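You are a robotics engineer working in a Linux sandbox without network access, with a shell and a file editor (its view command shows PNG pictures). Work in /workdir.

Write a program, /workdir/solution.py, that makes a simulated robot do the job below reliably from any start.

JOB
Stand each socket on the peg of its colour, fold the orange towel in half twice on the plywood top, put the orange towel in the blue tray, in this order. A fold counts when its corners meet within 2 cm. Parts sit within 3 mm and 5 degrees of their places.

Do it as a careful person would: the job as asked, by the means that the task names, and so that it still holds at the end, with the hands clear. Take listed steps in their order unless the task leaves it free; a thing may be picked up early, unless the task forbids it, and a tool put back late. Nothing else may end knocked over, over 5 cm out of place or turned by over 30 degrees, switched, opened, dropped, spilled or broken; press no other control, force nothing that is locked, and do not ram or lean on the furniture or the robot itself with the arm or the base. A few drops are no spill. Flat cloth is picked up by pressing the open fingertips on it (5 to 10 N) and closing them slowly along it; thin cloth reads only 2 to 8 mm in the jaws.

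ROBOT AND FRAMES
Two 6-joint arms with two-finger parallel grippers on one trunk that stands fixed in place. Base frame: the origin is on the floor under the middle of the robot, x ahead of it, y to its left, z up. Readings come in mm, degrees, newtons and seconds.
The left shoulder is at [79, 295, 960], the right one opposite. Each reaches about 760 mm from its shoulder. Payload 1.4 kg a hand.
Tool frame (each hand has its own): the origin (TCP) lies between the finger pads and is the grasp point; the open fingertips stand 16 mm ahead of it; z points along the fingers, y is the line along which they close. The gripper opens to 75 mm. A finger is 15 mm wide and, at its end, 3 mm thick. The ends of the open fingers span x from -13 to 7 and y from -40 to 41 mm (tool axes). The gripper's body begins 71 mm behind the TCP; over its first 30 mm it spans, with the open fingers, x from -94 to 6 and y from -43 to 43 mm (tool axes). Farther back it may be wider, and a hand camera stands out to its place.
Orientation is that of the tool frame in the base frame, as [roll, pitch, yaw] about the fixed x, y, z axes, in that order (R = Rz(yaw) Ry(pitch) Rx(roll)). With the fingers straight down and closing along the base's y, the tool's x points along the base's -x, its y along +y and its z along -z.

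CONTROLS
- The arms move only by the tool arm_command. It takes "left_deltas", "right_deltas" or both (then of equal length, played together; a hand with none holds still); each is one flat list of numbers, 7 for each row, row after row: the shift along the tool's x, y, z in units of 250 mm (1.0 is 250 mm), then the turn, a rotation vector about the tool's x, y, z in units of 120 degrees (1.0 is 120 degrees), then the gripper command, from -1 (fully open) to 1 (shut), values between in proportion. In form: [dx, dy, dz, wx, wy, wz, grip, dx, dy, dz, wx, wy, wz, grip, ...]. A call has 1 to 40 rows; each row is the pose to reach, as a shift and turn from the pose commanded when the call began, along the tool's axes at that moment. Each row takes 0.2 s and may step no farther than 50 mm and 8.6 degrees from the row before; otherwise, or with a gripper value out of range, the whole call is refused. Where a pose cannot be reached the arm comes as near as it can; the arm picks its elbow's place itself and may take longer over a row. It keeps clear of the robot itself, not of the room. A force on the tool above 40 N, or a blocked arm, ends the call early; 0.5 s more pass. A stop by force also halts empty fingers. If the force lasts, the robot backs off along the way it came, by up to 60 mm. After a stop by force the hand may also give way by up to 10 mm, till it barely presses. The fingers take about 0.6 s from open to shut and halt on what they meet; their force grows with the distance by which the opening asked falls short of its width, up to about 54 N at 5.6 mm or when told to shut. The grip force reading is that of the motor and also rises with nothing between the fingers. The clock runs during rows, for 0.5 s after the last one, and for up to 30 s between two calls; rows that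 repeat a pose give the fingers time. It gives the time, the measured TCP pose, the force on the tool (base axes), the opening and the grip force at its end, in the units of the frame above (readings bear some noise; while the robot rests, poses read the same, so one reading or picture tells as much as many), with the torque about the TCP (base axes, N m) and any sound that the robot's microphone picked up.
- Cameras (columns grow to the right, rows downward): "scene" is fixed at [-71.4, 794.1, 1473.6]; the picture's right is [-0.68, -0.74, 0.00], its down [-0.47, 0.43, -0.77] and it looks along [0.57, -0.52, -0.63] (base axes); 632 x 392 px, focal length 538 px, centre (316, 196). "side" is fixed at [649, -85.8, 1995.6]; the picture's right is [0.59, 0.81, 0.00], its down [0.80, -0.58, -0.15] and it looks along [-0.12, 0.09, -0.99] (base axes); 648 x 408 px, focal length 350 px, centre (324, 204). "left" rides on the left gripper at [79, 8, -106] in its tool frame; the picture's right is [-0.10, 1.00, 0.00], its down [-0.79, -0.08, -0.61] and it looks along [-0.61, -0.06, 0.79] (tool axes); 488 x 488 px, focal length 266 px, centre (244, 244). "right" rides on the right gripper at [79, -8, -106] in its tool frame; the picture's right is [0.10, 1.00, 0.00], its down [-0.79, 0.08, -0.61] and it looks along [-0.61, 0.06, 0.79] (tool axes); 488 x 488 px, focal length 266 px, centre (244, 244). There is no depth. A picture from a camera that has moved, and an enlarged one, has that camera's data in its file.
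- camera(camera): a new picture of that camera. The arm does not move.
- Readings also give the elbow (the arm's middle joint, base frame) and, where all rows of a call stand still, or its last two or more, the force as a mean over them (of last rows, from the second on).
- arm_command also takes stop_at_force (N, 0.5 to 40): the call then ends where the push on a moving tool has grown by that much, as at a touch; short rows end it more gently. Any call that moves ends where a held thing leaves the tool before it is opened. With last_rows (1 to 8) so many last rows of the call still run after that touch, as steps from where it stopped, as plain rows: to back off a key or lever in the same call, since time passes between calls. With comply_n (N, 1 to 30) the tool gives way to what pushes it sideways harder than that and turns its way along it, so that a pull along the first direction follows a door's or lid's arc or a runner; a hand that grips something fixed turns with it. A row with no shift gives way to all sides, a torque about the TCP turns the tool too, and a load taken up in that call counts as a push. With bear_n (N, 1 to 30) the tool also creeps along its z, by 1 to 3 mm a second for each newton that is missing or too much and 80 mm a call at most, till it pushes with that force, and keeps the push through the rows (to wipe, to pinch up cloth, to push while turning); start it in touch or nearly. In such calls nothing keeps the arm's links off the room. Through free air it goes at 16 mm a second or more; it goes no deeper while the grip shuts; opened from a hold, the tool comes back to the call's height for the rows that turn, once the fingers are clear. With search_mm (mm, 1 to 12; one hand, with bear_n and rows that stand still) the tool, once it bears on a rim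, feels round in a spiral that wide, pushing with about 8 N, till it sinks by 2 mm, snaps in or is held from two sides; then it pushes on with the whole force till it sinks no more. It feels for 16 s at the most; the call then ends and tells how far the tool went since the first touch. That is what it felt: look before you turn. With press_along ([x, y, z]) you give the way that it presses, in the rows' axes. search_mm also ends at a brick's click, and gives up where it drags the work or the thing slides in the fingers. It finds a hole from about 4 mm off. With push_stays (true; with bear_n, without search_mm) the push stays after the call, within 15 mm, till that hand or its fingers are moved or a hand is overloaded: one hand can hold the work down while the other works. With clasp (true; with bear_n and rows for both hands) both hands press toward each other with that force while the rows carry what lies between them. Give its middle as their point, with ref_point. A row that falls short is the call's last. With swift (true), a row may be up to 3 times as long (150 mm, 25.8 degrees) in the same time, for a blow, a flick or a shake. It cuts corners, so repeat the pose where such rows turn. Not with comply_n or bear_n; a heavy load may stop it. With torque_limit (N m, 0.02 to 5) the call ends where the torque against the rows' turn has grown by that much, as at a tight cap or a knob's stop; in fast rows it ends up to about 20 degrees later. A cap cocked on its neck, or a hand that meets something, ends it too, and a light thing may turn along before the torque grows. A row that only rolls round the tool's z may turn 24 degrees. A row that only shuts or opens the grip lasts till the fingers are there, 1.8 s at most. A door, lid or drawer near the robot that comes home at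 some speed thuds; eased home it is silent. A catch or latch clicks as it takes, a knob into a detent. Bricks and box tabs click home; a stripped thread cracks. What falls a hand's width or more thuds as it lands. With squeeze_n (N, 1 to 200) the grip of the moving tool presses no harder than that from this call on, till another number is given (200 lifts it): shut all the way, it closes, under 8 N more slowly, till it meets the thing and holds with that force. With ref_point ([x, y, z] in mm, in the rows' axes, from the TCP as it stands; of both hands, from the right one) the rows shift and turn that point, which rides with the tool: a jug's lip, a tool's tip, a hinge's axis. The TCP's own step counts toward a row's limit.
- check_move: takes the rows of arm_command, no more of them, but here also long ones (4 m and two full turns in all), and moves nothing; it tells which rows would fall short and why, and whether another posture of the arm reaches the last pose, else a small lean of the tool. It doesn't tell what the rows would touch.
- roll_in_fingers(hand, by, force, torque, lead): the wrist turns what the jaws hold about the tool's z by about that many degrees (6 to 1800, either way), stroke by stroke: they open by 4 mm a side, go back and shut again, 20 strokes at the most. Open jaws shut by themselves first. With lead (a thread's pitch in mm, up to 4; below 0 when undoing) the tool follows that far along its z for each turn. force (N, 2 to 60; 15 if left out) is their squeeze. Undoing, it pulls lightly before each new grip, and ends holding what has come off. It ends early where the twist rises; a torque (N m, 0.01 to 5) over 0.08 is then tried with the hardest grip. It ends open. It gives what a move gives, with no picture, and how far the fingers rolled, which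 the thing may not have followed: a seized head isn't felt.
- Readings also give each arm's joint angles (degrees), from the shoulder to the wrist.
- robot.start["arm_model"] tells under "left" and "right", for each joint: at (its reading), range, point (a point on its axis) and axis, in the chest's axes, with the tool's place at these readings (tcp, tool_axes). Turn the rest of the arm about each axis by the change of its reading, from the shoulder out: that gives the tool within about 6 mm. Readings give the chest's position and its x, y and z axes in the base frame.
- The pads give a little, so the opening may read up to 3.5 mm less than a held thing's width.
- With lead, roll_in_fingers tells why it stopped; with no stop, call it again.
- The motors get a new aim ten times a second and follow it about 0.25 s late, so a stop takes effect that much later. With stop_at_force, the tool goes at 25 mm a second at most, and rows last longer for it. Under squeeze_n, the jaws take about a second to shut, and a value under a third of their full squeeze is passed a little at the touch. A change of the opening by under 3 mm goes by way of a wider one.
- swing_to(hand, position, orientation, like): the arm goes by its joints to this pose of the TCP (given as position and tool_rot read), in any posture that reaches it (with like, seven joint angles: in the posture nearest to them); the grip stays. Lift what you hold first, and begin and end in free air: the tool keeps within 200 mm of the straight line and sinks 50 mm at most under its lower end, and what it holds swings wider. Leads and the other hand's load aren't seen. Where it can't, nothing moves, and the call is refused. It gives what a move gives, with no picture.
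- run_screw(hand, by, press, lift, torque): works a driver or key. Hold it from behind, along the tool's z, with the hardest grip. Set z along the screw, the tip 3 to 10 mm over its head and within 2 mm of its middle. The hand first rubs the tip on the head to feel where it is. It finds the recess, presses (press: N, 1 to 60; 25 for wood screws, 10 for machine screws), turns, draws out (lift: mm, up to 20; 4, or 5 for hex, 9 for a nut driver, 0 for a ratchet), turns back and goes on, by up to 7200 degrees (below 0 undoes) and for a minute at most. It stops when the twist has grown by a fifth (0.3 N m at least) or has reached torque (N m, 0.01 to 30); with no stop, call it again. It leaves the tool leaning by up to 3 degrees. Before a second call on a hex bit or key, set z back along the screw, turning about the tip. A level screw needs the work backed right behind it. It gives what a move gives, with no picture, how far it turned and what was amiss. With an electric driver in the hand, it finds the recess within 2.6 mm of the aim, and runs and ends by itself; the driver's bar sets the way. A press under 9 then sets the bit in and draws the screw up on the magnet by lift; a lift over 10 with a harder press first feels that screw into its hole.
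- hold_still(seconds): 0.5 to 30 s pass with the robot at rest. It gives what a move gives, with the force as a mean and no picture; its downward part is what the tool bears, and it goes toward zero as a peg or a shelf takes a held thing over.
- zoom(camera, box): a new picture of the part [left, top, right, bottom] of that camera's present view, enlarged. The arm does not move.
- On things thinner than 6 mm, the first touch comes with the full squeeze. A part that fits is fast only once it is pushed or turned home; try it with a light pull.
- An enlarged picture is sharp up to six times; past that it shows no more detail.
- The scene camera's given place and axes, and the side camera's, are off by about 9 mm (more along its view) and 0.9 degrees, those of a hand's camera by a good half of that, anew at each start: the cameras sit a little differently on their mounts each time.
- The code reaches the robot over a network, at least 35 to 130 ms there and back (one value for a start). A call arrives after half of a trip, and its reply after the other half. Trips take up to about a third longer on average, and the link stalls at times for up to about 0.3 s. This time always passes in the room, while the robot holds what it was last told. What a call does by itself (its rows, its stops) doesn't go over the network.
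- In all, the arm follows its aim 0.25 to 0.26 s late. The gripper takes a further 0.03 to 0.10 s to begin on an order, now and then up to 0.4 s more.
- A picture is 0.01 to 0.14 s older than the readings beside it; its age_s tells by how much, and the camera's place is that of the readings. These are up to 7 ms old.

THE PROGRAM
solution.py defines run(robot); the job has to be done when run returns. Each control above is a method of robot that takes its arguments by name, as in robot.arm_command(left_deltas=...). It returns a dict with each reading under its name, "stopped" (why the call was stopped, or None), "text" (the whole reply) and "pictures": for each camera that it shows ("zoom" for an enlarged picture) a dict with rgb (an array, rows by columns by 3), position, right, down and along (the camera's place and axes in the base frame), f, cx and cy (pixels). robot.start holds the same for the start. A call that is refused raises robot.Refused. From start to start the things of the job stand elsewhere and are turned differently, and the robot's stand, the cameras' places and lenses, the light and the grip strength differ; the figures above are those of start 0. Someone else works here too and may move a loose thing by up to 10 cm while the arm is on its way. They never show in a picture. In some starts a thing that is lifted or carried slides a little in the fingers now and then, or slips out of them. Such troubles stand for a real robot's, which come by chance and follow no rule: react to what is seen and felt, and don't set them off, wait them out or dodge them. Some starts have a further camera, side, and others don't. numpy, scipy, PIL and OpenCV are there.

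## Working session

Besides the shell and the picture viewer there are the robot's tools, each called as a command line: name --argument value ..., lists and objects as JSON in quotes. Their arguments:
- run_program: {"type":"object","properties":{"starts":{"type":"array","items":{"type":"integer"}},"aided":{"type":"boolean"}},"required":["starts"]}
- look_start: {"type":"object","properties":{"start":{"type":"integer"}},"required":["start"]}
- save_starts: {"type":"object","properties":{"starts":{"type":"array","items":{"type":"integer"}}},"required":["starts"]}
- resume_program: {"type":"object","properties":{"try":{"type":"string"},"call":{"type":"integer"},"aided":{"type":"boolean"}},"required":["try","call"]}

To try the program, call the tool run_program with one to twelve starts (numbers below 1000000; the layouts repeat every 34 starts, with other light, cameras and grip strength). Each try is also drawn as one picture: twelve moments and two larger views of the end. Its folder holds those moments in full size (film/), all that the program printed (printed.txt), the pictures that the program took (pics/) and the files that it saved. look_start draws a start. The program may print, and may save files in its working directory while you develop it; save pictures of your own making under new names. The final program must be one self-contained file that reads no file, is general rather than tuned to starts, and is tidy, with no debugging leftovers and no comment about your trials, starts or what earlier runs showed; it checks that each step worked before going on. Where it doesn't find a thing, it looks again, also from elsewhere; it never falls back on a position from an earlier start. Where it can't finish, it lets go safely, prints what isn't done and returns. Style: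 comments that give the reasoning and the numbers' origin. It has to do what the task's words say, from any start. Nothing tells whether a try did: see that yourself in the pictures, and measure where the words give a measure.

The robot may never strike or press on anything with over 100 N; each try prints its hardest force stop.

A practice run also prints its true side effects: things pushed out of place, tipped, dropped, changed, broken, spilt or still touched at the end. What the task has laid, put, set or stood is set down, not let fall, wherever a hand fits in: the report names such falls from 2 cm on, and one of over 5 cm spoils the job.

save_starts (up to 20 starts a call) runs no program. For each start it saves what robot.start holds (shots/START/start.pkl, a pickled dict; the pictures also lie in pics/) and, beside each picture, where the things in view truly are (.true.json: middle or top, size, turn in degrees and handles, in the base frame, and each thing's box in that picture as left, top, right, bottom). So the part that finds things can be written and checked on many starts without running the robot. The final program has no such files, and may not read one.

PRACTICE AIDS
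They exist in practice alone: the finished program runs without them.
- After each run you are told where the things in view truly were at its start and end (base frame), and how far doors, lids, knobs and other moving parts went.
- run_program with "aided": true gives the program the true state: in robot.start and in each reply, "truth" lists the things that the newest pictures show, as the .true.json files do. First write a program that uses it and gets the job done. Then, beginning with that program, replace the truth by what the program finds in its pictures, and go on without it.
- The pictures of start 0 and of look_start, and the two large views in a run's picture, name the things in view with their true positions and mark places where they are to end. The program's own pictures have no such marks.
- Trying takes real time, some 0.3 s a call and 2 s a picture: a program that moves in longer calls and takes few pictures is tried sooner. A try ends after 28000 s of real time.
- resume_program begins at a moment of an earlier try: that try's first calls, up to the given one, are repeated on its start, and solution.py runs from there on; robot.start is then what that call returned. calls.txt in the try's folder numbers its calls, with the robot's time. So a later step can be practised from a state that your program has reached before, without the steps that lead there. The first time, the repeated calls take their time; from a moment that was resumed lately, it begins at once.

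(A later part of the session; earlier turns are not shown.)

```bash
cd /workdir && cat src/e_rig.py src/f_survey.py
```

```text
# ---------------------------------------------------------------- moving and looking

def between(first, second, share):
    """The pose this share of the way from one pose to another."""
    return (first[0] + share * (second[0] - first[0]),
            turn(share * turn_vector(second[1] @ first[1].T)) @ first[1])


def steps_between(first, second, mm, degrees):
    return int(max(length(second[0] - first[0]) / mm,
                   length(turn_vector(second[1] @ first[1].T)) / degrees)) + 1


def grip_for(opening):
    return float(np.clip(1 - 2 * opening / 75, -1, 1))


class Rig:
    """The robot, commanded in true poses."""

    def __init__(self, robot):
        self.robot = robot
        self.left, self.right = self.arms = [Arm(robot.start, name) for name in ("left", "right")]
        self.fixed = [name for name in ("scene", "side") if name in robot.start["pictures"]]

    def send(self, aims, grips=None, **options):
        """Play lists of joint aims, {arm: aims}, of equal length. Gives why it stopped, or None."""
        poses = {arm: [arm.forward(arm.aim)] for arm in aims}
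        for number, row in enumerate(zip(*aims.values())):
            ends = {arm: (poses[arm][-1], arm.forward(aim)[:2]) for arm, aim in zip(aims, row)}
            count = max(steps_between(*pair, 48, 8.2) for pair in ends.values())    # a row's limits
            for arm, pair in ends.items():
                arm.grip = grips[number] if grips else arm.grip
                poses[arm] += [(*between(*pair, (k + 1) / count), arm.grip) for k in range(count)]
        for first in range(0, len(poses[arm]) - 1, 40):
            deltas = {}
            for arm, chain in poses.items():
                (origin, frame, _), *rows = chain[first:first + 41]
                deltas[arm.name + "_deltas"] = [
                    float(value) for place, axes, grip in rows for value in
                    (*frame.T @ (place - origin) / 250, *turn_vector(frame.T @ axes) / 120, grip)]
            reply = self.robot.arm_command(**deltas, **options)
            for arm in self.arms:
                arm.read(reply)
            if reply["stopped"]:
                break
        for arm in aims:
            arm.aim = arm.joints if reply["stopped"] else aims[arm][-1]
        return reply["stopped"]

    def follow(self, paths, step=35, free=True):
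        """Move through lists of true poses, {arm: poses}, at `step` mm a row.

        Each joint's aim leads by its friction. After a move through `free` air, what is
        left over corrects that figure, and the next move starts from where the arm is.
        """
        tracks = {arm: [arm.joints - PLAY * arm.way] for arm in paths}
        last = {arm: arm.pose() for arm in paths}
        for row in zip(*paths.values()):
            count = max(steps_between(last[arm], pose, step, min(6.5, step / 2.5))
                        for arm, pose in zip(paths, row))
            for arm, pose in zip(paths, row):
                for k in range(count):
                    tracks[arm].append(arm.joints_for(*between(last[arm], pose, (k + 1) / count),
                                                      tracks[arm][-1])[0])
                last[arm] = pose
        return self.play(tracks, free)

    def play(self, tracks, free):
        aims, before = {arm: [] for arm in tracks}, {arm: arm.way for arm in tracks}
        for arm, track in tracks.items():
            for earlier, joints in zip(track, track[1:]):
                arm.way = np.clip(arm.way + (joints - earlier) / .05, -1, 1)
                aims[arm].append(joints + (arm.friction + PLAY) * arm.way)
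        stopped = self.send(aims)
        if free and not stopped:
            for arm, track in tracks.items():
                short = np.clip(track[-1] + PLAY * arm.way - arm.joints, -.6, .6)
                arm.friction = np.clip(arm.friction + .08 * short * (arm.way - before[arm]),
                                       .4 * FRICTION, 1.7 * FRICTION)
                arm.aim = arm.joints + arm.friction * arm.way
        return stopped

    def move(self, arm, place, axes, step=35, free=True):
        return self.follow({arm: [(place, axes)]}, step, free)

    def settle(self, poses, within=1.0, onward=-Z):
        """Bring tools, {arm: pose}, to within about a mm, ready to go on along `onward`.

        Friction is only predictable in a joint that has just moved. So every joint steps
        back a little and runs up to its angle from the side that it will go on from.
        """
        for attempt in range(4):
            tracks = {}
            for arm, (place, axes) in poses.items():
                if attempt and length(arm.pose()[0] - place) < within:
                    continue
                goal = arm.joints_for(place, axes, arm.joints)[0]
                ahead = arm.joints_for(place + 10 * onward, axes, goal)[0] - goal
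                back = goal - np.where(ahead < -.02, -1, 1) * [.2, .4, .4, .5, .4, .4]
                tracks[arm] = [arm.joints - PLAY * arm.way, back, back, (back + goal) / 2, goal]
            if not tracks or self.play(tracks, True):
                return

    def press(self, arms, newtons):
        """Bear down where the tools stand.

        A deeper aim would make the soft wrist skid. Instead each joint is aimed off by
        just the angle at which its spring gives its share of the force.
        """
        aims = {}
        for arm in arms:
            torque = -newtons * np.degrees(arm.forward(arm.joints)[2][2]) / 1000
            arm.way = np.clip(torque / STIFFNESS / arm.friction, -1, 1)
            aim = arm.joints + torque / STIFFNESS + arm.friction * arm.way
            aims[arm] = [(arm.aim + aim) / 2, aim, aim]
        self.send(aims)

    def open_to(self, openings, rows=3, **options):
        """Set the fingers, {arm: mm}, and leave the arms' aims as they are."""
        for arm, opening in openings.items():
            arm.grip = grip_for(opening)
        return self.send({arm: [arm.aim] * rows for arm in openings}, **options)

    def look(self, arm, at=None, zoom=1):
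        """A hand camera's picture, enlarged round the point `at` if one is given."""
        if at is None:
            return View(self.robot.camera(camera=arm.name)["pictures"][arm.name], arm)
        whole = View(self.robot.start["pictures"][arm.name], arm)
        half = whole.size / 2 / zoom
        middle = np.clip(whole.project(at), half, whole.size - half)
        box = [int(round(edge)) for edge in (*middle - half, *middle + half)]
        return View(self.robot.zoom(camera=arm.name, box=box)["pictures"]["zoom"], arm)

    def rest_pose(self, arm):
        """High over the table's front, on the arm's own side, clear of everything."""
        return at_height(arm.base + 220 * X + 30 * arm.side * Y, TABLE + 235), hand_axes(0, 15)

    def rest(self, *arms):
        self.follow({arm: [self.rest_pose(arm)] for arm in arms})

    def view_pose(self, arm, target, distance, lean, swing=0, roll=0, above=24):
        """A pose that shows `target` so many degrees above the picture's middle, clear of
        the fingers. A hand that leans more reaches farther, so it leans as it must."""
        lens, lens_axes = arm.mount()
        sight = lens_axes @ turn(above * X) @ Z
        for nearer in (1, .85, .7):
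            for more in (0, 5, 10, -5, 15, -10, 20, 25, 30, 40):
                axes = hand_axes(bearing(target - arm.base) + swing, lean + more, roll)
                place = target - axes @ (lens + nearer * distance * sight)
                if place[0] > 200 and place[2] > TABLE + 85 and arm.reaches(place, axes):
                    return place, axes
        return self.rest_pose(arm)

    def look_at(self, arm, target, distance, lean, swing=0, roll=0, above=24, zoom=1):
        self.move(arm, *self.view_pose(arm, target, distance, lean, swing, roll, above))
        return self.look(arm, target if zoom > 1 else None, zoom)


# ---------------------------------------------------------------- calibration

# How large the errors tend to be: joint offsets (degrees), camera shift (mm) and turn.
# The tool's place is far less off than its direction, so the first three joints largely
# make up for the wrist's offsets: COUPLING is that share, and their spread is the rest.
ERROR_SPREAD = np.array([.35, .45, .45, 2.5, 1.5, 3.5, 7, 4, 7, .35, .35, .35])
COUPLING = np.zeros((12, 12))
COUPLING[:3, 3:5] = [[-.2, .5], [.72, 0], [-.77, -.1]]


def calibrate(arm, tips, sightings, rail=None):
    """Fit the arm's errors so that all its views agree on what lies on the table.

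    `tips` is a view with its fingertip pixels, which tie the camera to the fingers.
    `sightings` are (view, {name: pixel}); a name is ("label", k) on the rail, or
    (kind, k, z) for a point of unknown place at the height z. Gives the rail, those
    points, and the typical misfit in standard deviations.
    """
    casts = {}
    for view, seen in sightings:
        for name in seen:
            if name[0] != "label":
                casts.setdefault(name, []).append(view.cast(seen[name], name[2])[:2])
    x = np.r_[arm.errors, rail.pose if rail else np.zeros(3),
              np.ravel([np.median(points, 0) for points in casts.values()])]

    def unpack(v):
        arm.errors = v[:12]
        places = {name: at_height(xy, name[2]) for name, xy in zip(casts, v[15:].reshape(-1, 2))}
        return {**places, **{("label", k): p for k, p in enumerate(Rail(v[12:15]).labels)}}

    def misfit(view, seen, places, nudge=0):
        pose = arm.camera(view.joints + nudge, view.way)
        return (view.project([places[name] for name in seen], pose) - list(seen.values())).ravel()

    # Besides 0.5 px on each point, each view has about 0.12 degrees of chance in each joint.
    weights, places = [], unpack(x)
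    for view, seen in sightings:
        chance = np.array([misfit(view, seen, places, .12 * e) - misfit(view, seen, places) for e in np.eye(6)])
        values, vectors = np.linalg.eigh(chance.T @ chance + .25 * np.eye(2 * len(seen)))
        weights.append(vectors / np.sqrt(values) @ vectors.T)

    def residuals(v):
        places = unpack(v)
        return np.concatenate([w @ misfit(*s, places) for w, s in zip(weights, sightings)] + [
            (tips[0].project(FINGERTIPS, arm.mount()) - tips[1]).ravel() * 400 / tips[0].f,
            (v[:12] - COUPLING @ v[:12]) / ERROR_SPREAD])
    x = least_squares(residuals, x, loss="soft_l1", f_scale=3, max_nfev=15).x
    result = least_squares(residuals, x, loss="cauchy", f_scale=2.5, max_nfev=10)
    places = unpack(result.x)
    for view, _ in sightings:
        view.update()
    return Rail(result.x[12:15]), places, np.percentile(abs(result.fun), 85)


# ---------------------------------------------------------------- first look round

def patch_on_table(view, mask):
    """The outline of a mask's largest patch within the arms' reach, and its area."""
    grid = np.stack(np.meshgrid(*map(np.arange, view.size)), -1)
    places = view.cast(grid, TABLE)
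    outline = largest_patch(mask & (abs(places[..., 0] - 520) < 360) & (abs(places[..., 1]) < 850))
    if outline is None:
        return None, 0
    outline = view.cast(outline, TABLE + 1)
    return outline, cv2.contourArea(outline[:, :2].astype(np.float32))


def middle_of(points):
    return at_height(cv2.minAreaRect(points[:, :2].astype(np.float32))[0], TABLE)


def look_round(rig, arm):
    """Views of the table: first the fixed cameras', then this hand's as it sweeps it."""
    for name in rig.fixed:
        yield View(rig.robot.camera(camera=name)["pictures"][name])
    for reach in (480, 560, 380):
        for heading in (0, 35, -30):
            target = at_height(arm.base + reach * turn(-arm.side * heading * Z) @ X, TABLE)
            yield rig.look_at(arm, target, 400, 20)


def find_roughly(rig, arm, mask_of, area, name):
    """The middle of the patch that has about this area, to a few cm."""
    best = None, 0
    for view in look_round(rig, arm):
        best = max(best, patch_on_table(view, mask_of(view)), key=lambda patch: patch[1])
        if best[1] > .7 * area:
            break
    if best[1] < .2 * area:
        raise Trouble(f"the {name} is nowhere to be seen")
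    return middle_of(best[0])


def see_fingertips(rig, arm, towel):
    rig.open_to({arm: 75})
    for distance, swing in ((340, 0), (300, 20), (300, -20)):
        rig.move(arm, *rig.view_pose(arm, towel, distance, 10, swing, above=7))
        place, axes = arm.pose()
        view = rig.look(arm, place + axes @ FINGERTIPS.mean(0), 2)
        pixels = fingertip_pixels(view)
        if pixels is not None:
            return view, pixels
    raise Trouble(f"the {arm.name} fingertips cannot be made out")


def name_corners(view, known):
    """The towel's corners in a view, named after the nearest of those seen so far."""
    seen = {}
    for pixel in corner_pixels(view):
        place = view.cast(pixel, TABLE + 1.5)
        if not known or length(np.array(known) - place).min() > 120:
            known.append(place)
        seen["corner", int(length(np.array(known) - place).argmin()), TABLE + 1.5] = pixel
    return seen


def towel_views(rig, arm, towel):
    """Views of the towel from postures that differ in every joint."""
    return [rig.look_at(arm, towel, distance, lean, swing * arm.side, roll * arm.side, 20)
            for distance, lean, swing, roll in ((400, 20, -25, 0), (420, 25, 30, 0), (440, 0, 0, 0))]


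def calibrate_on_towel(rig, arm, towel):
    tips, known = see_fingertips(rig, arm, towel), []
    views = towel_views(rig, arm, towel)
    near = towel + [-150, 170 * arm.side, 0]
    for distance, lean, roll in ((330, 0, 0), (220, 25, 0), (220, 0, -50), (210, 0, 70)):
        views.append(rig.look_at(arm, near, distance, lean, 0, roll * arm.side))
    sightings = [(view, name_corners(view, known)) for view in views]
    return calibrate(arm, tips, [s for s in sightings if s[1]])


def find_rail(rig, arm):
    for view in look_round(rig, arm):
        labels = find_labels(view)
        if labels:
            view = rig.look_at(arm, rail_from(view, labels).labels[3], 340, 15)
            labels = find_labels(view)
        if len(labels) >= 5:
            return rail_from(view, labels)
    raise Trouble("the peg rail is nowhere to be seen")


def calibrate_on_rail(rig, arm, towel):
    """Calibrate the arm that sets the sockets on the rail's labels. Gives the rail."""
    tips, rail, sightings = see_fingertips(rig, arm, towel), find_rail(rig, arm), []
    for label, distance, lean, swing, roll, above in (
            (3, 340, 15, 0, 0, 24), (3, 270, 10, 0, 45, 24), (3, 270, 10, 0, -45, 24),
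            (1, 210, 25, -25, 0, 24), (5, 210, 25, 25, 0, 24), (5, 330, 25, 25, 0, 12),
            (1, 330, 25, -25, 0, 12)):
        view = rig.look_at(arm, rail.labels[label], distance, lean, swing, roll, above)
        sightings.append((view, {("label", k): pixel for k, pixel in find_labels(view).items()}))
    rail, _, misfit = calibrate(arm, tips, [s for s in sightings if s[1]], rail)
    note('rail', [len(s[1]) for s in sightings], rail.pose - TRAIL, arm.errors, misfit)  #D
    return rail
```

```bash
cd /workdir && cat src/g_cloth.py src/h_sockets.py dev/mk.sh dev/dbg.py dev/e8.py dev/lib.py dev/sh.py dev/ed.py
```

```text
# ---------------------------------------------------------------- handling cloth

TIP = np.array([4, 0, 16.])


def tip_pose(arm, tip, axes):
    """The pose with the fingertips at `tip`, leaning outward as far as the reach demands."""
    hinge = np.cross(unit(at_height(tip - arm.base, 0)), Z)
    for lean in range(0, 45, 3):
        leaning = turn(lean * hinge) @ axes
        if arm.reaches(tip - leaning @ TIP, leaning):
            return tip - leaning @ TIP, leaning
    return tip - axes @ TIP, axes


def close_slowly(rig, arm, newtons):
    """Shut the fingers along the cloth. A pleat that gives way ends a call and with it
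    the push, so press anew and go on."""
    for _ in range(4):
        rig.press([arm], newtons)
        openings = [*np.arange(arm.width - 3.2, 0, -3.2), 0, 0]
        if not rig.send({arm: [arm.aim] * len(openings)}, grips=[grip_for(mm) for mm in openings]):
            return


def pinch(rig, arm, tip, axes, opening, newtons=6):
    place, axes = tip_pose(arm, tip, axes)
    arm.grip = grip_for(opening)
    rig.move(arm, place + 20 * Z, axes, 25)
    rig.settle({arm: (place + 18 * Z, axes)}, 2.5)
    rig.move(arm, place - Z, axes, 6, False)
    close_slowly(rig, arm, newtons)


# ---------------------------------------------------------------- sockets

GRIP_HEIGHT = 33


def anchor(view, rail):
    """Correct a view's camera by the labels that it shows. Tells whether there were any."""
    labels = find_labels(view, rail)
    if labels:
        def pose(v):
            place, axes = view.arm.camera(view.joints + v[:6], view.way)
            return place + v[6:], axes

        def misfit(v):
            return (view.project(rail.labels[list(labels)], pose(v)) - list(labels.values())).ravel()
        fit = np.zeros(9)
        for scale in (5, .6):
            fit = robust_fit(misfit, fit, lambda v: v / np.repeat([.15, .7], [6, 3]), scale, 3)
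        view.place, view.axes = pose(fit)
    return bool(labels)


class Sockets:
    def __init__(self, rig, arm, rail):
        self.rig, self.arm, self.rail = rig, arm, rail
        self.feet = {}

    def survey(self):
        found = {}
        for side in (-90, 170):
            middle = at_height(self.rail.pegs[3] + self.rail.axes @ [-120, side, 0], TABLE)
            view = self.rig.look_at(self.arm, middle, 340, 15)
            for index, (foot, score) in standing_sockets(view, middle, (150, 190)).items():
                if score > found.get(index, 0):
                    self.feet[index], found[index] = foot, score
        note('survey', {k: ((p - tsock(k))[:2].round().tolist(), round(float(found[k]), 1)) for k, p in self.feet.items() if k in found})  #D

    def grasp_axes(self, index):
        arm, foot, peg = self.arm, self.feet[index], self.rail.pegs[index]

        def room(axes):
            fingers = foot + np.outer([1, -1], axes[:, 1]) * (RADIUS[index] + 10)
            return min([12] + [length((fingers - other)[:, :2]).min() - RADIUS[k]
                               for k, other in self.feet.items() if k != index])
        for lean in (25, 30, 20, 35, 15, 40):
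            options = [hand_axes(bearing(foot - arm.base) + swing, lean) for swing in (0, 20, -20, 40, -40)]
            options = [axes for axes in options if arm.reaches(foot + GRIP_HEIGHT * Z, axes)]
            if options and arm.reaches(peg + GRIP_HEIGHT * Z, hand_axes(bearing(peg - arm.base), lean)):
                return max(options, key=room)
        raise Trouble(f"the {COLOURS[index]} socket is out of reach")

    def see_standing(self, index):
        guess = self.feet[index]
        view = self.rig.look(self.arm, guess + 22 * Z, 2.2)
        found = standing_sockets(view, guess, (18, 18))
        if index not in found:
            return None
        foot, _, agree = fit_socket(view, index, found[index][0], Z, [3, 3, .5, .5, .5, .01])
        note('  see', foot - tsock(index), round(agree, 2))  #D
        return foot if agree > .4 else None

    def pick(self, index):
        rig, arm = self.rig, self.arm
        axes = self.grasp_axes(index)
        arm.grip = grip_for(2 * RADIUS[index] + 12)
        rig.move(arm, self.feet[index] + 70 * Z, axes)
        foot = self.see_standing(index)
        if foot is None:
            return None
        self.feet[index] = foot
        place = foot + GRIP_HEIGHT * Z + 1.5 * axes[:, 0]
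        rig.settle({arm: (place + 26 * Z, axes)}, 1.5)
        rig.move(arm, place, axes, 9)
        rig.open_to({arm: 0}, 2, squeeze_n=40)
        view = rig.look(arm, foot + 22 * Z, 3)
        foot, axis, agree = fit_socket(view, index, foot, Z, [3, 3, .5, 2, 2, .01])
        place, axes = arm.pose()
        note('  held', arm.width, axes.T @ (foot - place), axis * 57, round(agree, 2))  #D
        return axes.T @ (foot - place), axes.T @ axis

    def set_down(self, index, hold):
        rig, arm, peg = self.rig, self.arm, self.rail.pegs[index]
        start, axes = arm.pose()
        turned = turn(wrap(bearing(peg - arm.base) - bearing(axes[:, 2])) * Z) @ axes
        hover = at_height(peg, PEG_TOP + 6)
        rig.follow({arm: [(start + 12 * Z, axes), (start + 58 * Z, axes),
                          (at_height(peg, TABLE + 58) - turned @ hold[0], turned),
                          (hover - turned @ hold[0], turned)]}, 25)
        if arm.width < 10:
            return False
        rig.settle({arm: (hover - turned @ hold[0], turned)})
        place, axes = arm.pose()
        view = rig.look(arm, place + axes @ (hold[0] + 22 * hold[1]), 3)
        foot, axis, agree = fit_socket(view, index, place + axes @ hold[0], axes @ hold[1], [1, 1, .5, 2, 2, .01])
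        wide = rig.look(arm)
        local = view.axes.T @ (foot - view.place)
        anchored = anchor(wide, self.rail)
        seen = wide.place + wide.axes @ local
        note('  hover', axes.T @ (foot - place) - hold[0], axis * 57, round(agree, 2), anchored, seen - foot, seen - hover)  #D
        place = place + hover - seen
        if length((hover - seen)[:2]) > .6:
            rig.settle({arm: (place, axes)}, .6)
        goal = place + peg - hover
        rig.move(arm, goal - 2 * Z, axes, 4, False)
        note('  down', arm.pose()[0] - goal, arm.force)  #D
        rig.look(arm, peg + 22 * Z, 2)  #D
        rig.open_to({arm: 2 * RADIUS[index] + 6}, 2)
        rig.move(arm, goal + 45 * Z, axes, 15)
        self.feet[index] = peg
        rig.look(arm, peg + 22 * Z, 2)  #D
        note('  true', tsock(index) - [*TRAIL[:2], 0] - PEG_Y[index] * Y)  #D
        return True

    def run(self):
        self.survey()
        for index in range(7):
            for _ in range(3):
                note(COLOURS[index])  #D
                hold = self.pick(index) if index in self.feet else None
                if hold and self.set_down(index, hold):
                    break
                self.survey()


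#!/bin/bash
# usage: mk.sh experiment.py
cd /workdir; cat src/[a-y]_*.py dev/dbg.py dev/$1 > solution.py; python3 -m py_compile solution.py; date
import pickle
LOG=[]
class Spy:
    def __init__(s,robot): s.r=robot; s.start=robot.start; s.Refused=robot.Refused; s.last=robot.start; s.n=0; s.tr={}; s.note(robot.start)
    def note(s,r):
        for t in r.get('truth') or []: s.tr[t['name']]=t
    def __getattr__(s,k):
        def f(**kw):
            r=getattr(s.r,k)(**kw); s.n+=1; s.note(r)
            if 't' in r: s.last=r
            if r.get('stopped'): print('  [%d %s]'%(s.n,r['stopped'][11:].replace('; the commanded pose is now the measured one','')))
            return r
        return f
_vi=View.__init__
def _init(self,picture,arm=None):
    _vi(self,picture,arm)
    if not any(picture is p for p in SPY.start['pictures'].values()):
        LOG.append(dict(n=SPY.n,picture=picture,place=self.place,axes=self.axes,arm=arm and arm.name,joints=arm and arm.joints.copy(),way=arm and arm.way.copy(),errors=arm and arm.errors.copy(),width=arm and arm.width,pose=arm and arm.pose(),truth=dict(SPY.tr)))
View.__init__=_init
np.set_printoptions(precision=1,suppress=True,linewidth=200)
def spy(robot):
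    global SPY
    SPY=Spy(robot); return SPY
def dump(): pickle.dump((SPY.start,LOG),open('log.pkl','wb'))
def snap(at,half=120,cam='scene'):
    v=View(SPY.start['pictures'][cam]); u=v.project(np.array(at,float)); h=half*v.f/length(v.place-at)
    hh=np.array([h*1.6,h]); u=np.clip(u,hh,v.size-hh)
    View(SPY.zoom(camera=cam,box=[int(x) for x in (*(u-hh),*(u+hh))])['pictures']['zoom'])
def own():
    SPY.hold_still(seconds=0.5); t=SPY.tr['orange towel']; return np.array(t['own_corners'])
def tw(tag):
    c=own(); t=SPY.tr['orange towel']; print(SPY.n,tag,c.astype(int).tolist(),t.get('lies_open'),t.get('top_z'),{k:v for k,v in t.items() if k not in('name','centre','corners','own_corners','lies_open','top_z','box')}); return c
def note(*a): print(SPY.n,*[round(float(x),2) if isinstance(x,(float,np.floating)) else x for x in a])
def tsock(k):
    t=SPY.tr.get(COLOURS[k]+' banded socket'); return np.array(t['centre'])-19*Z if t else np.zeros(3)
_spy=spy
def spy(robot):
    global TRAIL
    s=_spy(robot); t=s.tr.get('plywood top'); TRAIL=np.array([t['top'][0]-26,t['top'][1]+342,0]) if t else np.zeros(3)
    return s
def run(robot):
    rig=Rig(spy(robot))
    try:
        rig.rest(*rig.arms)
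        towel=find_roughly(rig,rig.left,cloth_mask,117000,'towel')
        rail=calibrate_on_rail(rig,rig.left,towel)
        Sockets(rig,rig.left,rail).run()
        rig.rest(rig.left)
    finally: dump()
import glob,pickle,json,os
exec(''.join(open(f).read() for f in sorted(glob.glob('/workdir/src/[a-y]_*.py'))))
np.set_printoptions(precision=2,suppress=True,linewidth=200)
def truth(n):
    th={}
    for f in glob.glob(f'/workdir/shots/{n%34}/pics/*.true.json'):
        for t in json.load(open(f))['things']: th[t['name']]=t
    return th
def tile(ims,cols,fn='/workdir/view/a.png',sc=1):
    ims=[cv2.resize(i,None,fx=sc,fy=sc,interpolation=cv2.INTER_AREA if sc<1 else cv2.INTER_CUBIC) for i in ims]
    H=max(i.shape[0] for i in ims); W=max(i.shape[1] for i in ims)
    ims=[np.pad(i,((0,H-i.shape[0]),(0,W-i.shape[1]),(0,0))) for i in ims]
    while len(ims)%cols: ims.append(ims[0]*0)
    cv2.imwrite(fn,np.vstack([np.hstack(ims[i:i+cols]) for i in range(0,len(ims),cols)]))
def bgr(v): return np.ascontiguousarray(v.rgb[:,:,::-1].astype(np.uint8))
def dot(im,u,c=(0,255,0),r=1):
    for p in np.reshape(u,(-1,2)):
        if np.abs(p).max()<5000: cv2.circle(im,(int(round(p[0])),int(round(p[1]))),r,c,-1)
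def oldviews(d):
    out=[]
    for t,r,c in pickle.load(open(d+'/log.pkl','rb')):
        if t.startswith('move'): last=r; cmd=c
        elif t in('cam','zoom'):
            for k,p in r['pictures'].items():
                if k!='zoom': h=k
                v=View(p); v.reading=last; v.cmd=cmd; v.hand=h; v.zoom=k=='zoom'; out.append(v)
    return out
def load(d):
    start,L=pickle.load(open(glob.glob(f'/workdir/runs/{d}/log.pkl')[0],'rb'))
    arms={n:Arm(start,n) for n in('left','right')}; out=[]
    for l in L:
        a=arms.get(l['arm'])
        if a: a.joints,a.way,a.errors=l['joints'],l['way'],l['errors']
        v=View(l['picture'],a); v.l=l; v.n=l['n']; out.append(v)
    return start,arms,out
# usage: sh.py cols scale run:sel ...   (sel: python slice/list on the logged views)
exec(open('/workdir/dev/lib.py').read())
import sys
ims=[]
for a in sys.argv[3:]:
    d,sel=a.split('=')
    L=pickle.load(open(glob.glob(f'/workdir/runs/{d}/log.pkl')[0],'rb'))[1]
    if sel[0]=='n':
        lo,hi=map(int,sel[1:].split('-')); L=[l for l in L if lo<=l['n']<=hi]
    else: L=[L[i] for i in eval(f'np.r_[{sel}]')]
    for l in L:
        im=np.ascontiguousarray(l['picture']['rgb'][:,:,::-1]); 
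        if im.shape[1]>488: im=cv2.resize(im,None,fx=488/im.shape[1],fy=488/im.shape[1],interpolation=cv2.INTER_AREA)
        cv2.putText(im,f"{d[4:]} {l['n']}",(3,20),0,.7,(0,255,255),2); ims.append(im)
tile(ims,int(sys.argv[1]),sc=float(sys.argv[2]))
def sub(f,*pairs):
    f=f if '/' in f else '/workdir/src/'+f
    s=open(f).read()
    for a,b in zip(pairs[::2],pairs[1::2]):
        assert s.count(a)==1,(s.count(a),a)
        s=s.replace(a,b)
    open(f,'w').write(s)
```

```bash
cd /workdir && cat dev/e7.py dev/c3.py dev/c5.py dev/c6.py; nproc; free -g; ls runs/010_start6; head -50 runs/010_start6/calls.txt; cat runs/010_start6/printed.txt | head -70
```

```text
def rigid(A,B):
    a=A[:,0]+1j*A[:,1]; b=B[:,0]+1j*B[:,1]; r=np.sum((b-b.mean())*np.conj(a-a.mean())); r/=abs(r)
    def f(p):
        z=(p[...,0]+1j*p[...,1]-a.mean())*r+b.mean(); return np.stack([z.real,z.imag,0*z.real+TABLE],-1)
    return f
VAR={(300,129):0,(350,129):1,(350,29):2,(300,79):3,(350,79):4,(400,179):5,(300,179):6,(350,179):7}
def run(robot):
    rig=Rig(spy(robot)); L,Rr=rig.arms
    try:
        rig.rest(*rig.arms)
        towel=find_roughly(rig,cloth_mask,117000,'towel')
        C=own(); var=VAR[int(C[0,0]),int(C[0,1])]; T={}
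        for arm in rig.arms:
            _,pl,m=calibrate_on_towel(rig,arm,towel); P=np.array([p for k,p in pl.items() if k[0]=='corner' and length(C-p).min()<30])
            T[arm]=rigid(np.array([C[length(C-p).argmin()] for p in P]),P); rig.rest(arm)
        mode1,hrel,mode2,carry=[('along',8,'edge','low'),('edge',8,'across','high'),('along',22,'across','low'),('edge',22,'edge','high'),('diag',8,'along','corner'),('diag',22,'edge','centre'),('edge2',8,'edge','corner'),('edge2',22,'along','low')][var]
        print(SPY.n,'variant',mode1,hrel,mode2,carry)
        u=unit(C[2]-C[1]); v=np.cross(Z,u)
        opening,inset,side,roll,back,sback={'along':(40,10,27,0,10,47),'edge':(40,15,20,90,30,20),'edge2':(40,6,20,90,22,20),'diag':(44,13,13,45,26,26)}[mode1]
        tips={};R={}
        for arm in rig.arms: R[arm]=hand_axes(bearing(u),0,roll*arm.side*(-1 if mode1=='diag' else 1)); arm.grip=grip_for(opening)
        rig.follow({arm:[(c+90*Z-30*arm.side*v+25*u,R[arm])] for arm,c in zip(rig.arms,C)})
        for k,arm in enumerate(rig.arms):
            for attempt in range(2):
                c=T[arm](C[k]); s=corner_near(rig.look(arm),c+Z,unit(arm.side*v-u))
                tips[arm]=at_height((c if s is None else s)-side*arm.side*v+inset*u,TABLE)
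                pinch(rig,arm,tips[arm],R[arm],opening); print('w',arm.width)
                if arm.width>1.3: break
                arm.grip=grip_for(opening); rig.move(arm,tips[arm]+90*Z,R[arm])
        far=max(C[:,0].min()+185,520); x=min(far-235,C[0,0]); mid=at_height((tips[L]+tips[Rr])/2,TABLE); mid[0]=x; half=185-sback-1
        rig.follow({a:[tip_pose(a,tips[a]+20*Z,R[a]),tip_pose(a,T[a](mid+a.side*half*Y)+135*Z,turn(-bearing(u)*Z)@R[a])] for a in rig.arms},15)
        for a in rig.arms: R[a]=turn(-bearing(u)*Z)@R[a]
        F=tw('lifted'); snap(C.mean(0),200); print('w',L.width,Rr.width)
        for arm in rig.arms: rig.look(arm)
        def go(way,step):
            rig.follow({a:[tip_pose(a,T[a](f-sback*a.side*np.cross(Z,u2)-(back+d)*u2)+h*Z,R[a]) for d,h in way] for a,f in zip(rig.arms,F[[3,2]])},step)
        u2=np.cross(unit(F[3]-F[2]),Z); go(((135,125),(50,60)),15)
        F=tw('over'); snap(C.mean(0),200)
        for arm in rig.arms: rig.look(arm)
        u2=np.cross(unit(F[3]-F[2]),Z); go(((12,28),(hrel/4-2,hrel)),10)
        tw('laid')
        for arm in rig.arms: rig.look(arm,arm.pose()[0],1.5)
        rig.open_to({a:25 for a in rig.arms},2)
        go(((-10,40),(-20,90)),15)
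        for arm in rig.arms: rig.look(arm)
        rig.rest(*rig.arms); F=tw('fold1'); snap(F.mean(0)-80*X,130); print('   gaps',F[0]-F[3],F[1]-F[2])
        arm=Rr; v=unit(at_height(F[3]-F[2],0)); u=np.cross(v,Z)
        outer=min(F[1]@v,F[2]@v)-F[2]@v; inner=max(F[1]@v,F[2]@v)-F[2]@v
        opening,inset,roll,back={'edge':(50,outer+20,0,35),'across':(50,inner+31,0,50),'along':(50,inner+14,-90,14)}[mode2]
        R=hand_axes(bearing(u),0,roll); tip=T[arm](F[2]-72*u+inset*v); arm.grip=grip_for(opening)
        rig.move(arm,*tip_pose(arm,tip+90*Z,R)); rig.look(arm)
        pinch(rig,arm,tip,R,opening); print('w',arm.width); rig.look(arm)
        rig.follow({arm:[tip_pose(arm,tip+20*Z,R),tip_pose(arm,tip+140*Z-10*v,R)]},15); print('w',arm.width)
        F=tw('lifted'); rig.look(arm); snap(tip+100*v+50*Z,130)
        v=unit(at_height(F[3]-72*u-tip,0)); 
        def go(way,step): rig.follow({arm:[tip_pose(arm,T[arm](F[3]-72*u-(back+d)*v)+h*Z,R) for d,h in way]},step)
        go(((150,140),(55,70)),15); F=tw('over'); rig.look(arm); snap(tip+150*v+30*Z,130)
        go(((12,32),(0,14)),10); tw('laid'); rig.look(arm); rig.open_to({arm:30},2); go(((-10,45),(-20,120)),15); rig.look(arm)
        rig.rest(arm); F=tw('fold2'); print('   gaps',(F-F[3])[:3,:2].tolist()); snap(F[3]-80*u-90*v,90)
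        rig.look_at(arm,F[3]-80*u-90*v,330,0)
        tr=SPY.tr['blue tray']; tc=T[arm](np.array(tr.get('top') or tr['centre'])); yaw=wrap(tr['yaw'],90); tv=turn(yaw*Z)@Y; tu=turn(yaw*Z)@X
        a,b,roll={'low':(0,-65,0),'high':(0,-65,0),'centre':(-55,-68,45),'corner':(55,65,45)}[carry]
        mid=T[arm](F[3]-80*u-92*v); tip=mid+a*u+b*v; R=hand_axes(bearing(u),0,roll); R2=hand_axes(yaw,0,roll); arm.grip=grip_for(55)
        rig.move(arm,*tip_pose(arm,tip+70*Z,R)); pinch(rig,arm,tip,R,55,8); print('w',arm.width); rig.look(arm)
        end=tc+a*tu+b*tv; d=unit(a*tu+b*tv)
        if carry=='low': way=[(tip+25*Z,R),(tip+75*Z-10*v,R),(end-170*d+90*Z,R2),(end-40*d+60*Z,R2),(end+16*Z,R2)]
        else:
            n=2*length(end-tc)+15; way=[(tip+25*Z,R),(mid+(n+50)*Z,R),(end-(n+10)*d+(n+50)*Z,R2),(end-n*d+n*Z,R2),(end-.4*n*d+.55*n*Z,R2),(end+16*Z,R2)]
        rig.follow({arm:[tip_pose(arm,*w) for w in way[:3]]},15); tw('carried'); print('w',arm.width); snap(way[2][0]-60*Z,130); rig.look(arm)
        rig.follow({arm:[tip_pose(arm,*w) for w in way[3:]]},12); rig.open_to({arm:45},2); rig.move(arm,*tip_pose(arm,end+120*Z,R2),15)
        rig.look_at(arm,tc,380,0); F=tw('end'); print('   gaps',(F-F[3])[:3,:2].tolist())
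    finally: dump()
exec(open('/workdir/dev/lib.py').read())
import time
ims=[]
for d in sorted(glob.glob('runs/00[789]*')):
  d=d[5:]; start,arms,VV=load(d); C=np.array(truth(int(d.split('start')[1]))['orange towel']['own_corners'])
  for name,arm in arms.items():
    V=[v for v in VV if v.arm is arm][:8]
    if not V: continue
    arm.errors=np.zeros(12); tips=V[0],fingertip_pixels(V[0]); known=[]
    S=[(v,name_corners(v,known)) for v in V[1:]]
    t=time.time(); _,pl,m=calibrate(arm,tips,[s for s in S if s[1]]); P=np.array([p for k,p in pl.items() if k[0]=='corner'])
    ang=np.mean([wrap(bearing(p-arm.base)-bearing(C[length(C-p).argmin()]-arm.base)) for p in P])
    print(d,name[0],[len(s[1]) for s in S],arm.errors.round(1)[1:].tolist(),'%.2f j1 %.1f'%(m,ang),[(p-C[length(C-p).argmin()])[:2].round().astype(int).tolist() for p in P],'%.1fs'%(time.time()-t))
exec(open('/workdir/dev/lib.py').read())
D=[]
for d in sorted(glob.glob('runs/00[789]*')+glob.glob('runs/010*')):
  d=d[5:]; start,arms,VV=load(d); tr=truth(int(d.split('start')[1])); C=np.array(tr['orange towel']['own_corners']); T=tr['plywood top']['top']; rail=Rail([T[0]-25.6,T[1]+342,0])
  for name,arm in arms.items():
    V=[v for v in VV if v.arm is arm]
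    if not V: continue
    arm.errors=np.zeros(12); V[0].update(); tips=fingertip_pixels(V[0]); S=[]
    if d<'010':
        for v in V[1:8]:
            px=[p for p in corner_pixels(v) if length(C-v.cast(p,736)).min()<90]
            if px: S.append((v.joints,v.way,v.f,np.array([C[length(C-v.cast(p,736)).argmin()] for p in px]),np.array(px)-v.centre))
    else:
        for v in V[1:]:
            l=find_labels(v) if v.f<400 else {}
            if l and not any(abs(v.joints-s[0]).max()<1 for s in S): S.append((v.joints,v.way,v.f,rail.labels[list(l)],np.array(list(l.values()))-v.centre))
    D.append((d,name,start,(V[0].f,tips-V[0].centre),S))
pickle.dump(D,open('dev/cal.pkl','wb'))
exec(open('/workdir/dev/lib.py').read())
import sys
D=pickle.load(open('dev/cal.pkl','rb'))
cam=[7,4,7,.35,.35,.35]; e=1e-3
M={'joints':[3]*6+cam+[e]*9,'wrist+tool':[.3]*3+[3]*3+cam+[15]*3+[e]*6,'wrist+base':[.3]*3+[3]*3+cam+[e]*3+[15]*3+[e]*3,'toolrot':[.3]*6+cam+[e]*6+[4]*3}
for d,name,start,tips,S in D:
    if not(d>'010' or (d[4:],name) in(('start22','left'),('start24','right'),('start32','right'),('start4','left'),('start10','left'))): continue
    arm=Arm(start,name); print(d,name,len(S))
    def cam_(v,q,w):
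        arm.errors=v[:12]; p,R=arm.true_pose(q,w); p=p+R@v[12:15]+v[15:18]; R=R@turn(v[18:21]); l,A=arm.mount(); return p+R@l,R@A
    def mis(v,s,n=0):
        p,A=cam_(v,s[0]+n,s[1]); L=(s[3]-p)@A; return (L[:,:2]/L[:,2:]*s[2]-s[4]).ravel()
    W=[]; z=np.zeros(21)
    for s in S:
        ch=np.array([mis(z,s,.12*k)-mis(z,s) for k in np.eye(6)]); a,b=np.linalg.eigh(ch.T@ch+.25*np.eye(len(ch.T))); W.append(b/np.sqrt(a)@b.T)
    for m,sp in M.items():
        def res(u):
            v=u*sp; r=[w@mis(v,s) for w,s in zip(W,S)]; l,A=arm.mount(); L=(FINGERTIPS-l)@A
            return np.concatenate(r+[(L[:,:2]/L[:,2:]-tips[1]/tips[0]).ravel()*400,u])
        r=least_squares(res,z,loss='soft_l1',f_scale=3,max_nfev=12); v=r.x*sp; print('   %-11s %5.1f'%(m,r.cost),v[:6].round(1),v[12:].round(1)[np.array(sp[12:])>.1])
2
               total        used        free      shared  buff/cache   available
Mem:               3           0           2           0           1           3
Swap:              0           0           0
calls.txt
film
film.png
log.pkl
pics
printed.txt
solution.py
1 2.3 s arm_command
2 2.3 s camera
3 3.5 s arm_command
4 6.3 s arm_command
5 6.4 s zoom
6 6.4 s camera
7 8.8 s arm_command
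8 8.9 s camera
9 9.7 s arm_command
10 9.8 s camera
11 12.0 s arm_command
12 12.0 s camera
13 15.5 s arm_command
14 15.5 s camera
15 18.1 s arm_command
16 18.2 s camera
17 20.0 s arm_command
18 20.1 s camera
19 21.5 s arm_command
20 21.5 s camera
21 23.7 s arm_command
22 23.7 s camera
23 26.1 s arm_command
24 26.2 s camera
25 28.4 s arm_command
26 28.5 s camera
27 30.7 s arm_command
28 30.8 s zoom
29 32.2 s arm_command
30 33.6 s arm_command
31 34.7 s arm_command
32 36.1 s arm_command
33 36.2 s zoom
34 39.4 s arm_command
35 40.7 s arm_command
36 42.1 s arm_command
37 43.5 s arm_command
38 44.8 s arm_command
39 44.9 s zoom
40 45.0 s camera
41 46.4 s arm_command
42 47.8 s arm_command
43 49.1 s arm_command
44 50.5 s arm_command
45 52.3 s arm_command
46 52.3 s zoom
47 53.5 s arm_command
48 54.7 s arm_command
49 54.7 s zoom
50 56.3 s arm_command
22 rail [6, 7, 6, 6, 7, 5, 3] [ 2.5 -4.8 -0.4] [-0.3 -0.6  0.7 -1.  -1.   4.8 -6.   1.9  3.5  0.1  0.3 -0.1] 0.72
26 survey {6: ([2.0, -3.0], 0.8), 5: ([3.0, -3.0], 0.7), 0: ([2.0, -3.0], 0.9), 2: ([-0.0, -5.0], 1.0), 1: ([2.0, -3.0], 1.0), 3: ([2.0, -5.0], 0.8)}
26 orange
28   see [ 1.8 -4.  -0.2] 1.0
33   held 20.2 [11.5  0.1 28.7] [-0.   0.1 57. ] 0.91
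40   hover [ 0.1 -0.1 -0. ] [-0.   0.2 57. ] 0.8 True [ 0.1 -1.7  0.4] [ 0.1 -2.1 -0.5]
45   down [-0.8 -0.5  0.6] [-0.1  0.4 -0.2]
49   true [  0.    0.2 747. ]
49 purple
51   see [ 0.9 -3.4  1.1] 0.98
56   held 21.1 [10.4  0.1 31.5] [-0.2  0.1 57. ] 0.89
63   hover [-0.1 -0.1  0.2] [-0.3  0.3 57. ] 0.76 True [ 0.2 -0.8  0.6] [ 0.3 -1.4  1.7]
68   down [-1.5 -0.7  0.8] [ 0.1 -0.4  1.2]
72   true [  0.   -0.6 747. ]
72 yellow
74   see [ 1.9 -4.4  0.6] 1.0
79   held 21.8 [13.9 -0.  29.5] [ 0.1  0.2 57. ] 0.98
86   hover [0. 0. 0.] [ 0.6  0.2 57. ] 0.97 True [-0.2 -0.4  0.4] [-3.3 -1.4 -4.5]
91   down [-0.1 -0.1 12.1] [-1.5 -0.6  7. ]
95   true [  0.   0. 747.]
95 green
97   see [ 3.4 -5.1  0.9] 1.0
102   held 23.5 [13.3  0.1 29.2] [-0.  -0.1 57. ] 0.97
109   hover [-0.1  0.   0. ] [ 0.1 -0.1 57. ] 0.98 True [-0.5 -0.4  0. ] [-2.  -0.3 -0. ]
114   down [-0.4  0.1 -0.4] [-1.9  1.1  2.5]
118   true [  1.   0. 747.]
118 blue
122 survey {6: ([2.0, -5.0], 0.7), 5: ([3.0, -6.0], 0.6), 0: ([17.0, -8.0], 0.9), 2: ([17.0, -2.0], 0.9), 1: ([18.0, 0.0], 1.0), 3: ([16.0, -3.0], 1.0)}
122 blue
126 survey {6: ([2.0, -4.0], 0.7), 5: ([4.0, -4.0], 0.6), 0: ([15.0, -7.0], 0.9), 2: ([16.0, -2.0], 0.9), 1: ([17.0, 0.0], 1.0), 3: ([13.0, -13.0], 1.0)}
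126 blue
130 survey {6: ([2.0, -5.0], 0.7), 5: ([3.0, -4.0], 0.7), 0: ([16.0, -9.0], 0.9), 2: ([16.0, -2.0], 0.9), 1: ([16.0, 1.0], 0.9), 3: ([13.0, -14.0], 1.0)}
130 red
132   see [ 2.2 -3.9  0.4] 1.0
136   held 29.9 [10.7 -0.1 29.3] [ 0.1  0.2 57. ] 0.97
143   hover [-0.  -0.  -0.1] [-0.2  0.5 57. ] 0.95 True [-0.9  0.1 -0.1] [-1.6 -0.8  1.2]
147   down [0.  0.5 1.4] [ 1.5  0.7 -0.8]
151   true [  1.    0.2 747. ]
151 white
153   see [ 2.3 -4.8  0.9] 0.98
159   held 31.7 [11.7  0.1 30.2] [ 0.  -0.6 57. ] 0.88
166   hover [ 0.2 -0.   0.2] [-0.1 -0.7 57. ] 0.7 False [ 0.  0. -0.] [ 2.1 -1.2  4.1]
171   down [1.1 0.2 0.6] [ 0.4  1.  -0.8]
175   true [  0.   -0.6 747. ]
```

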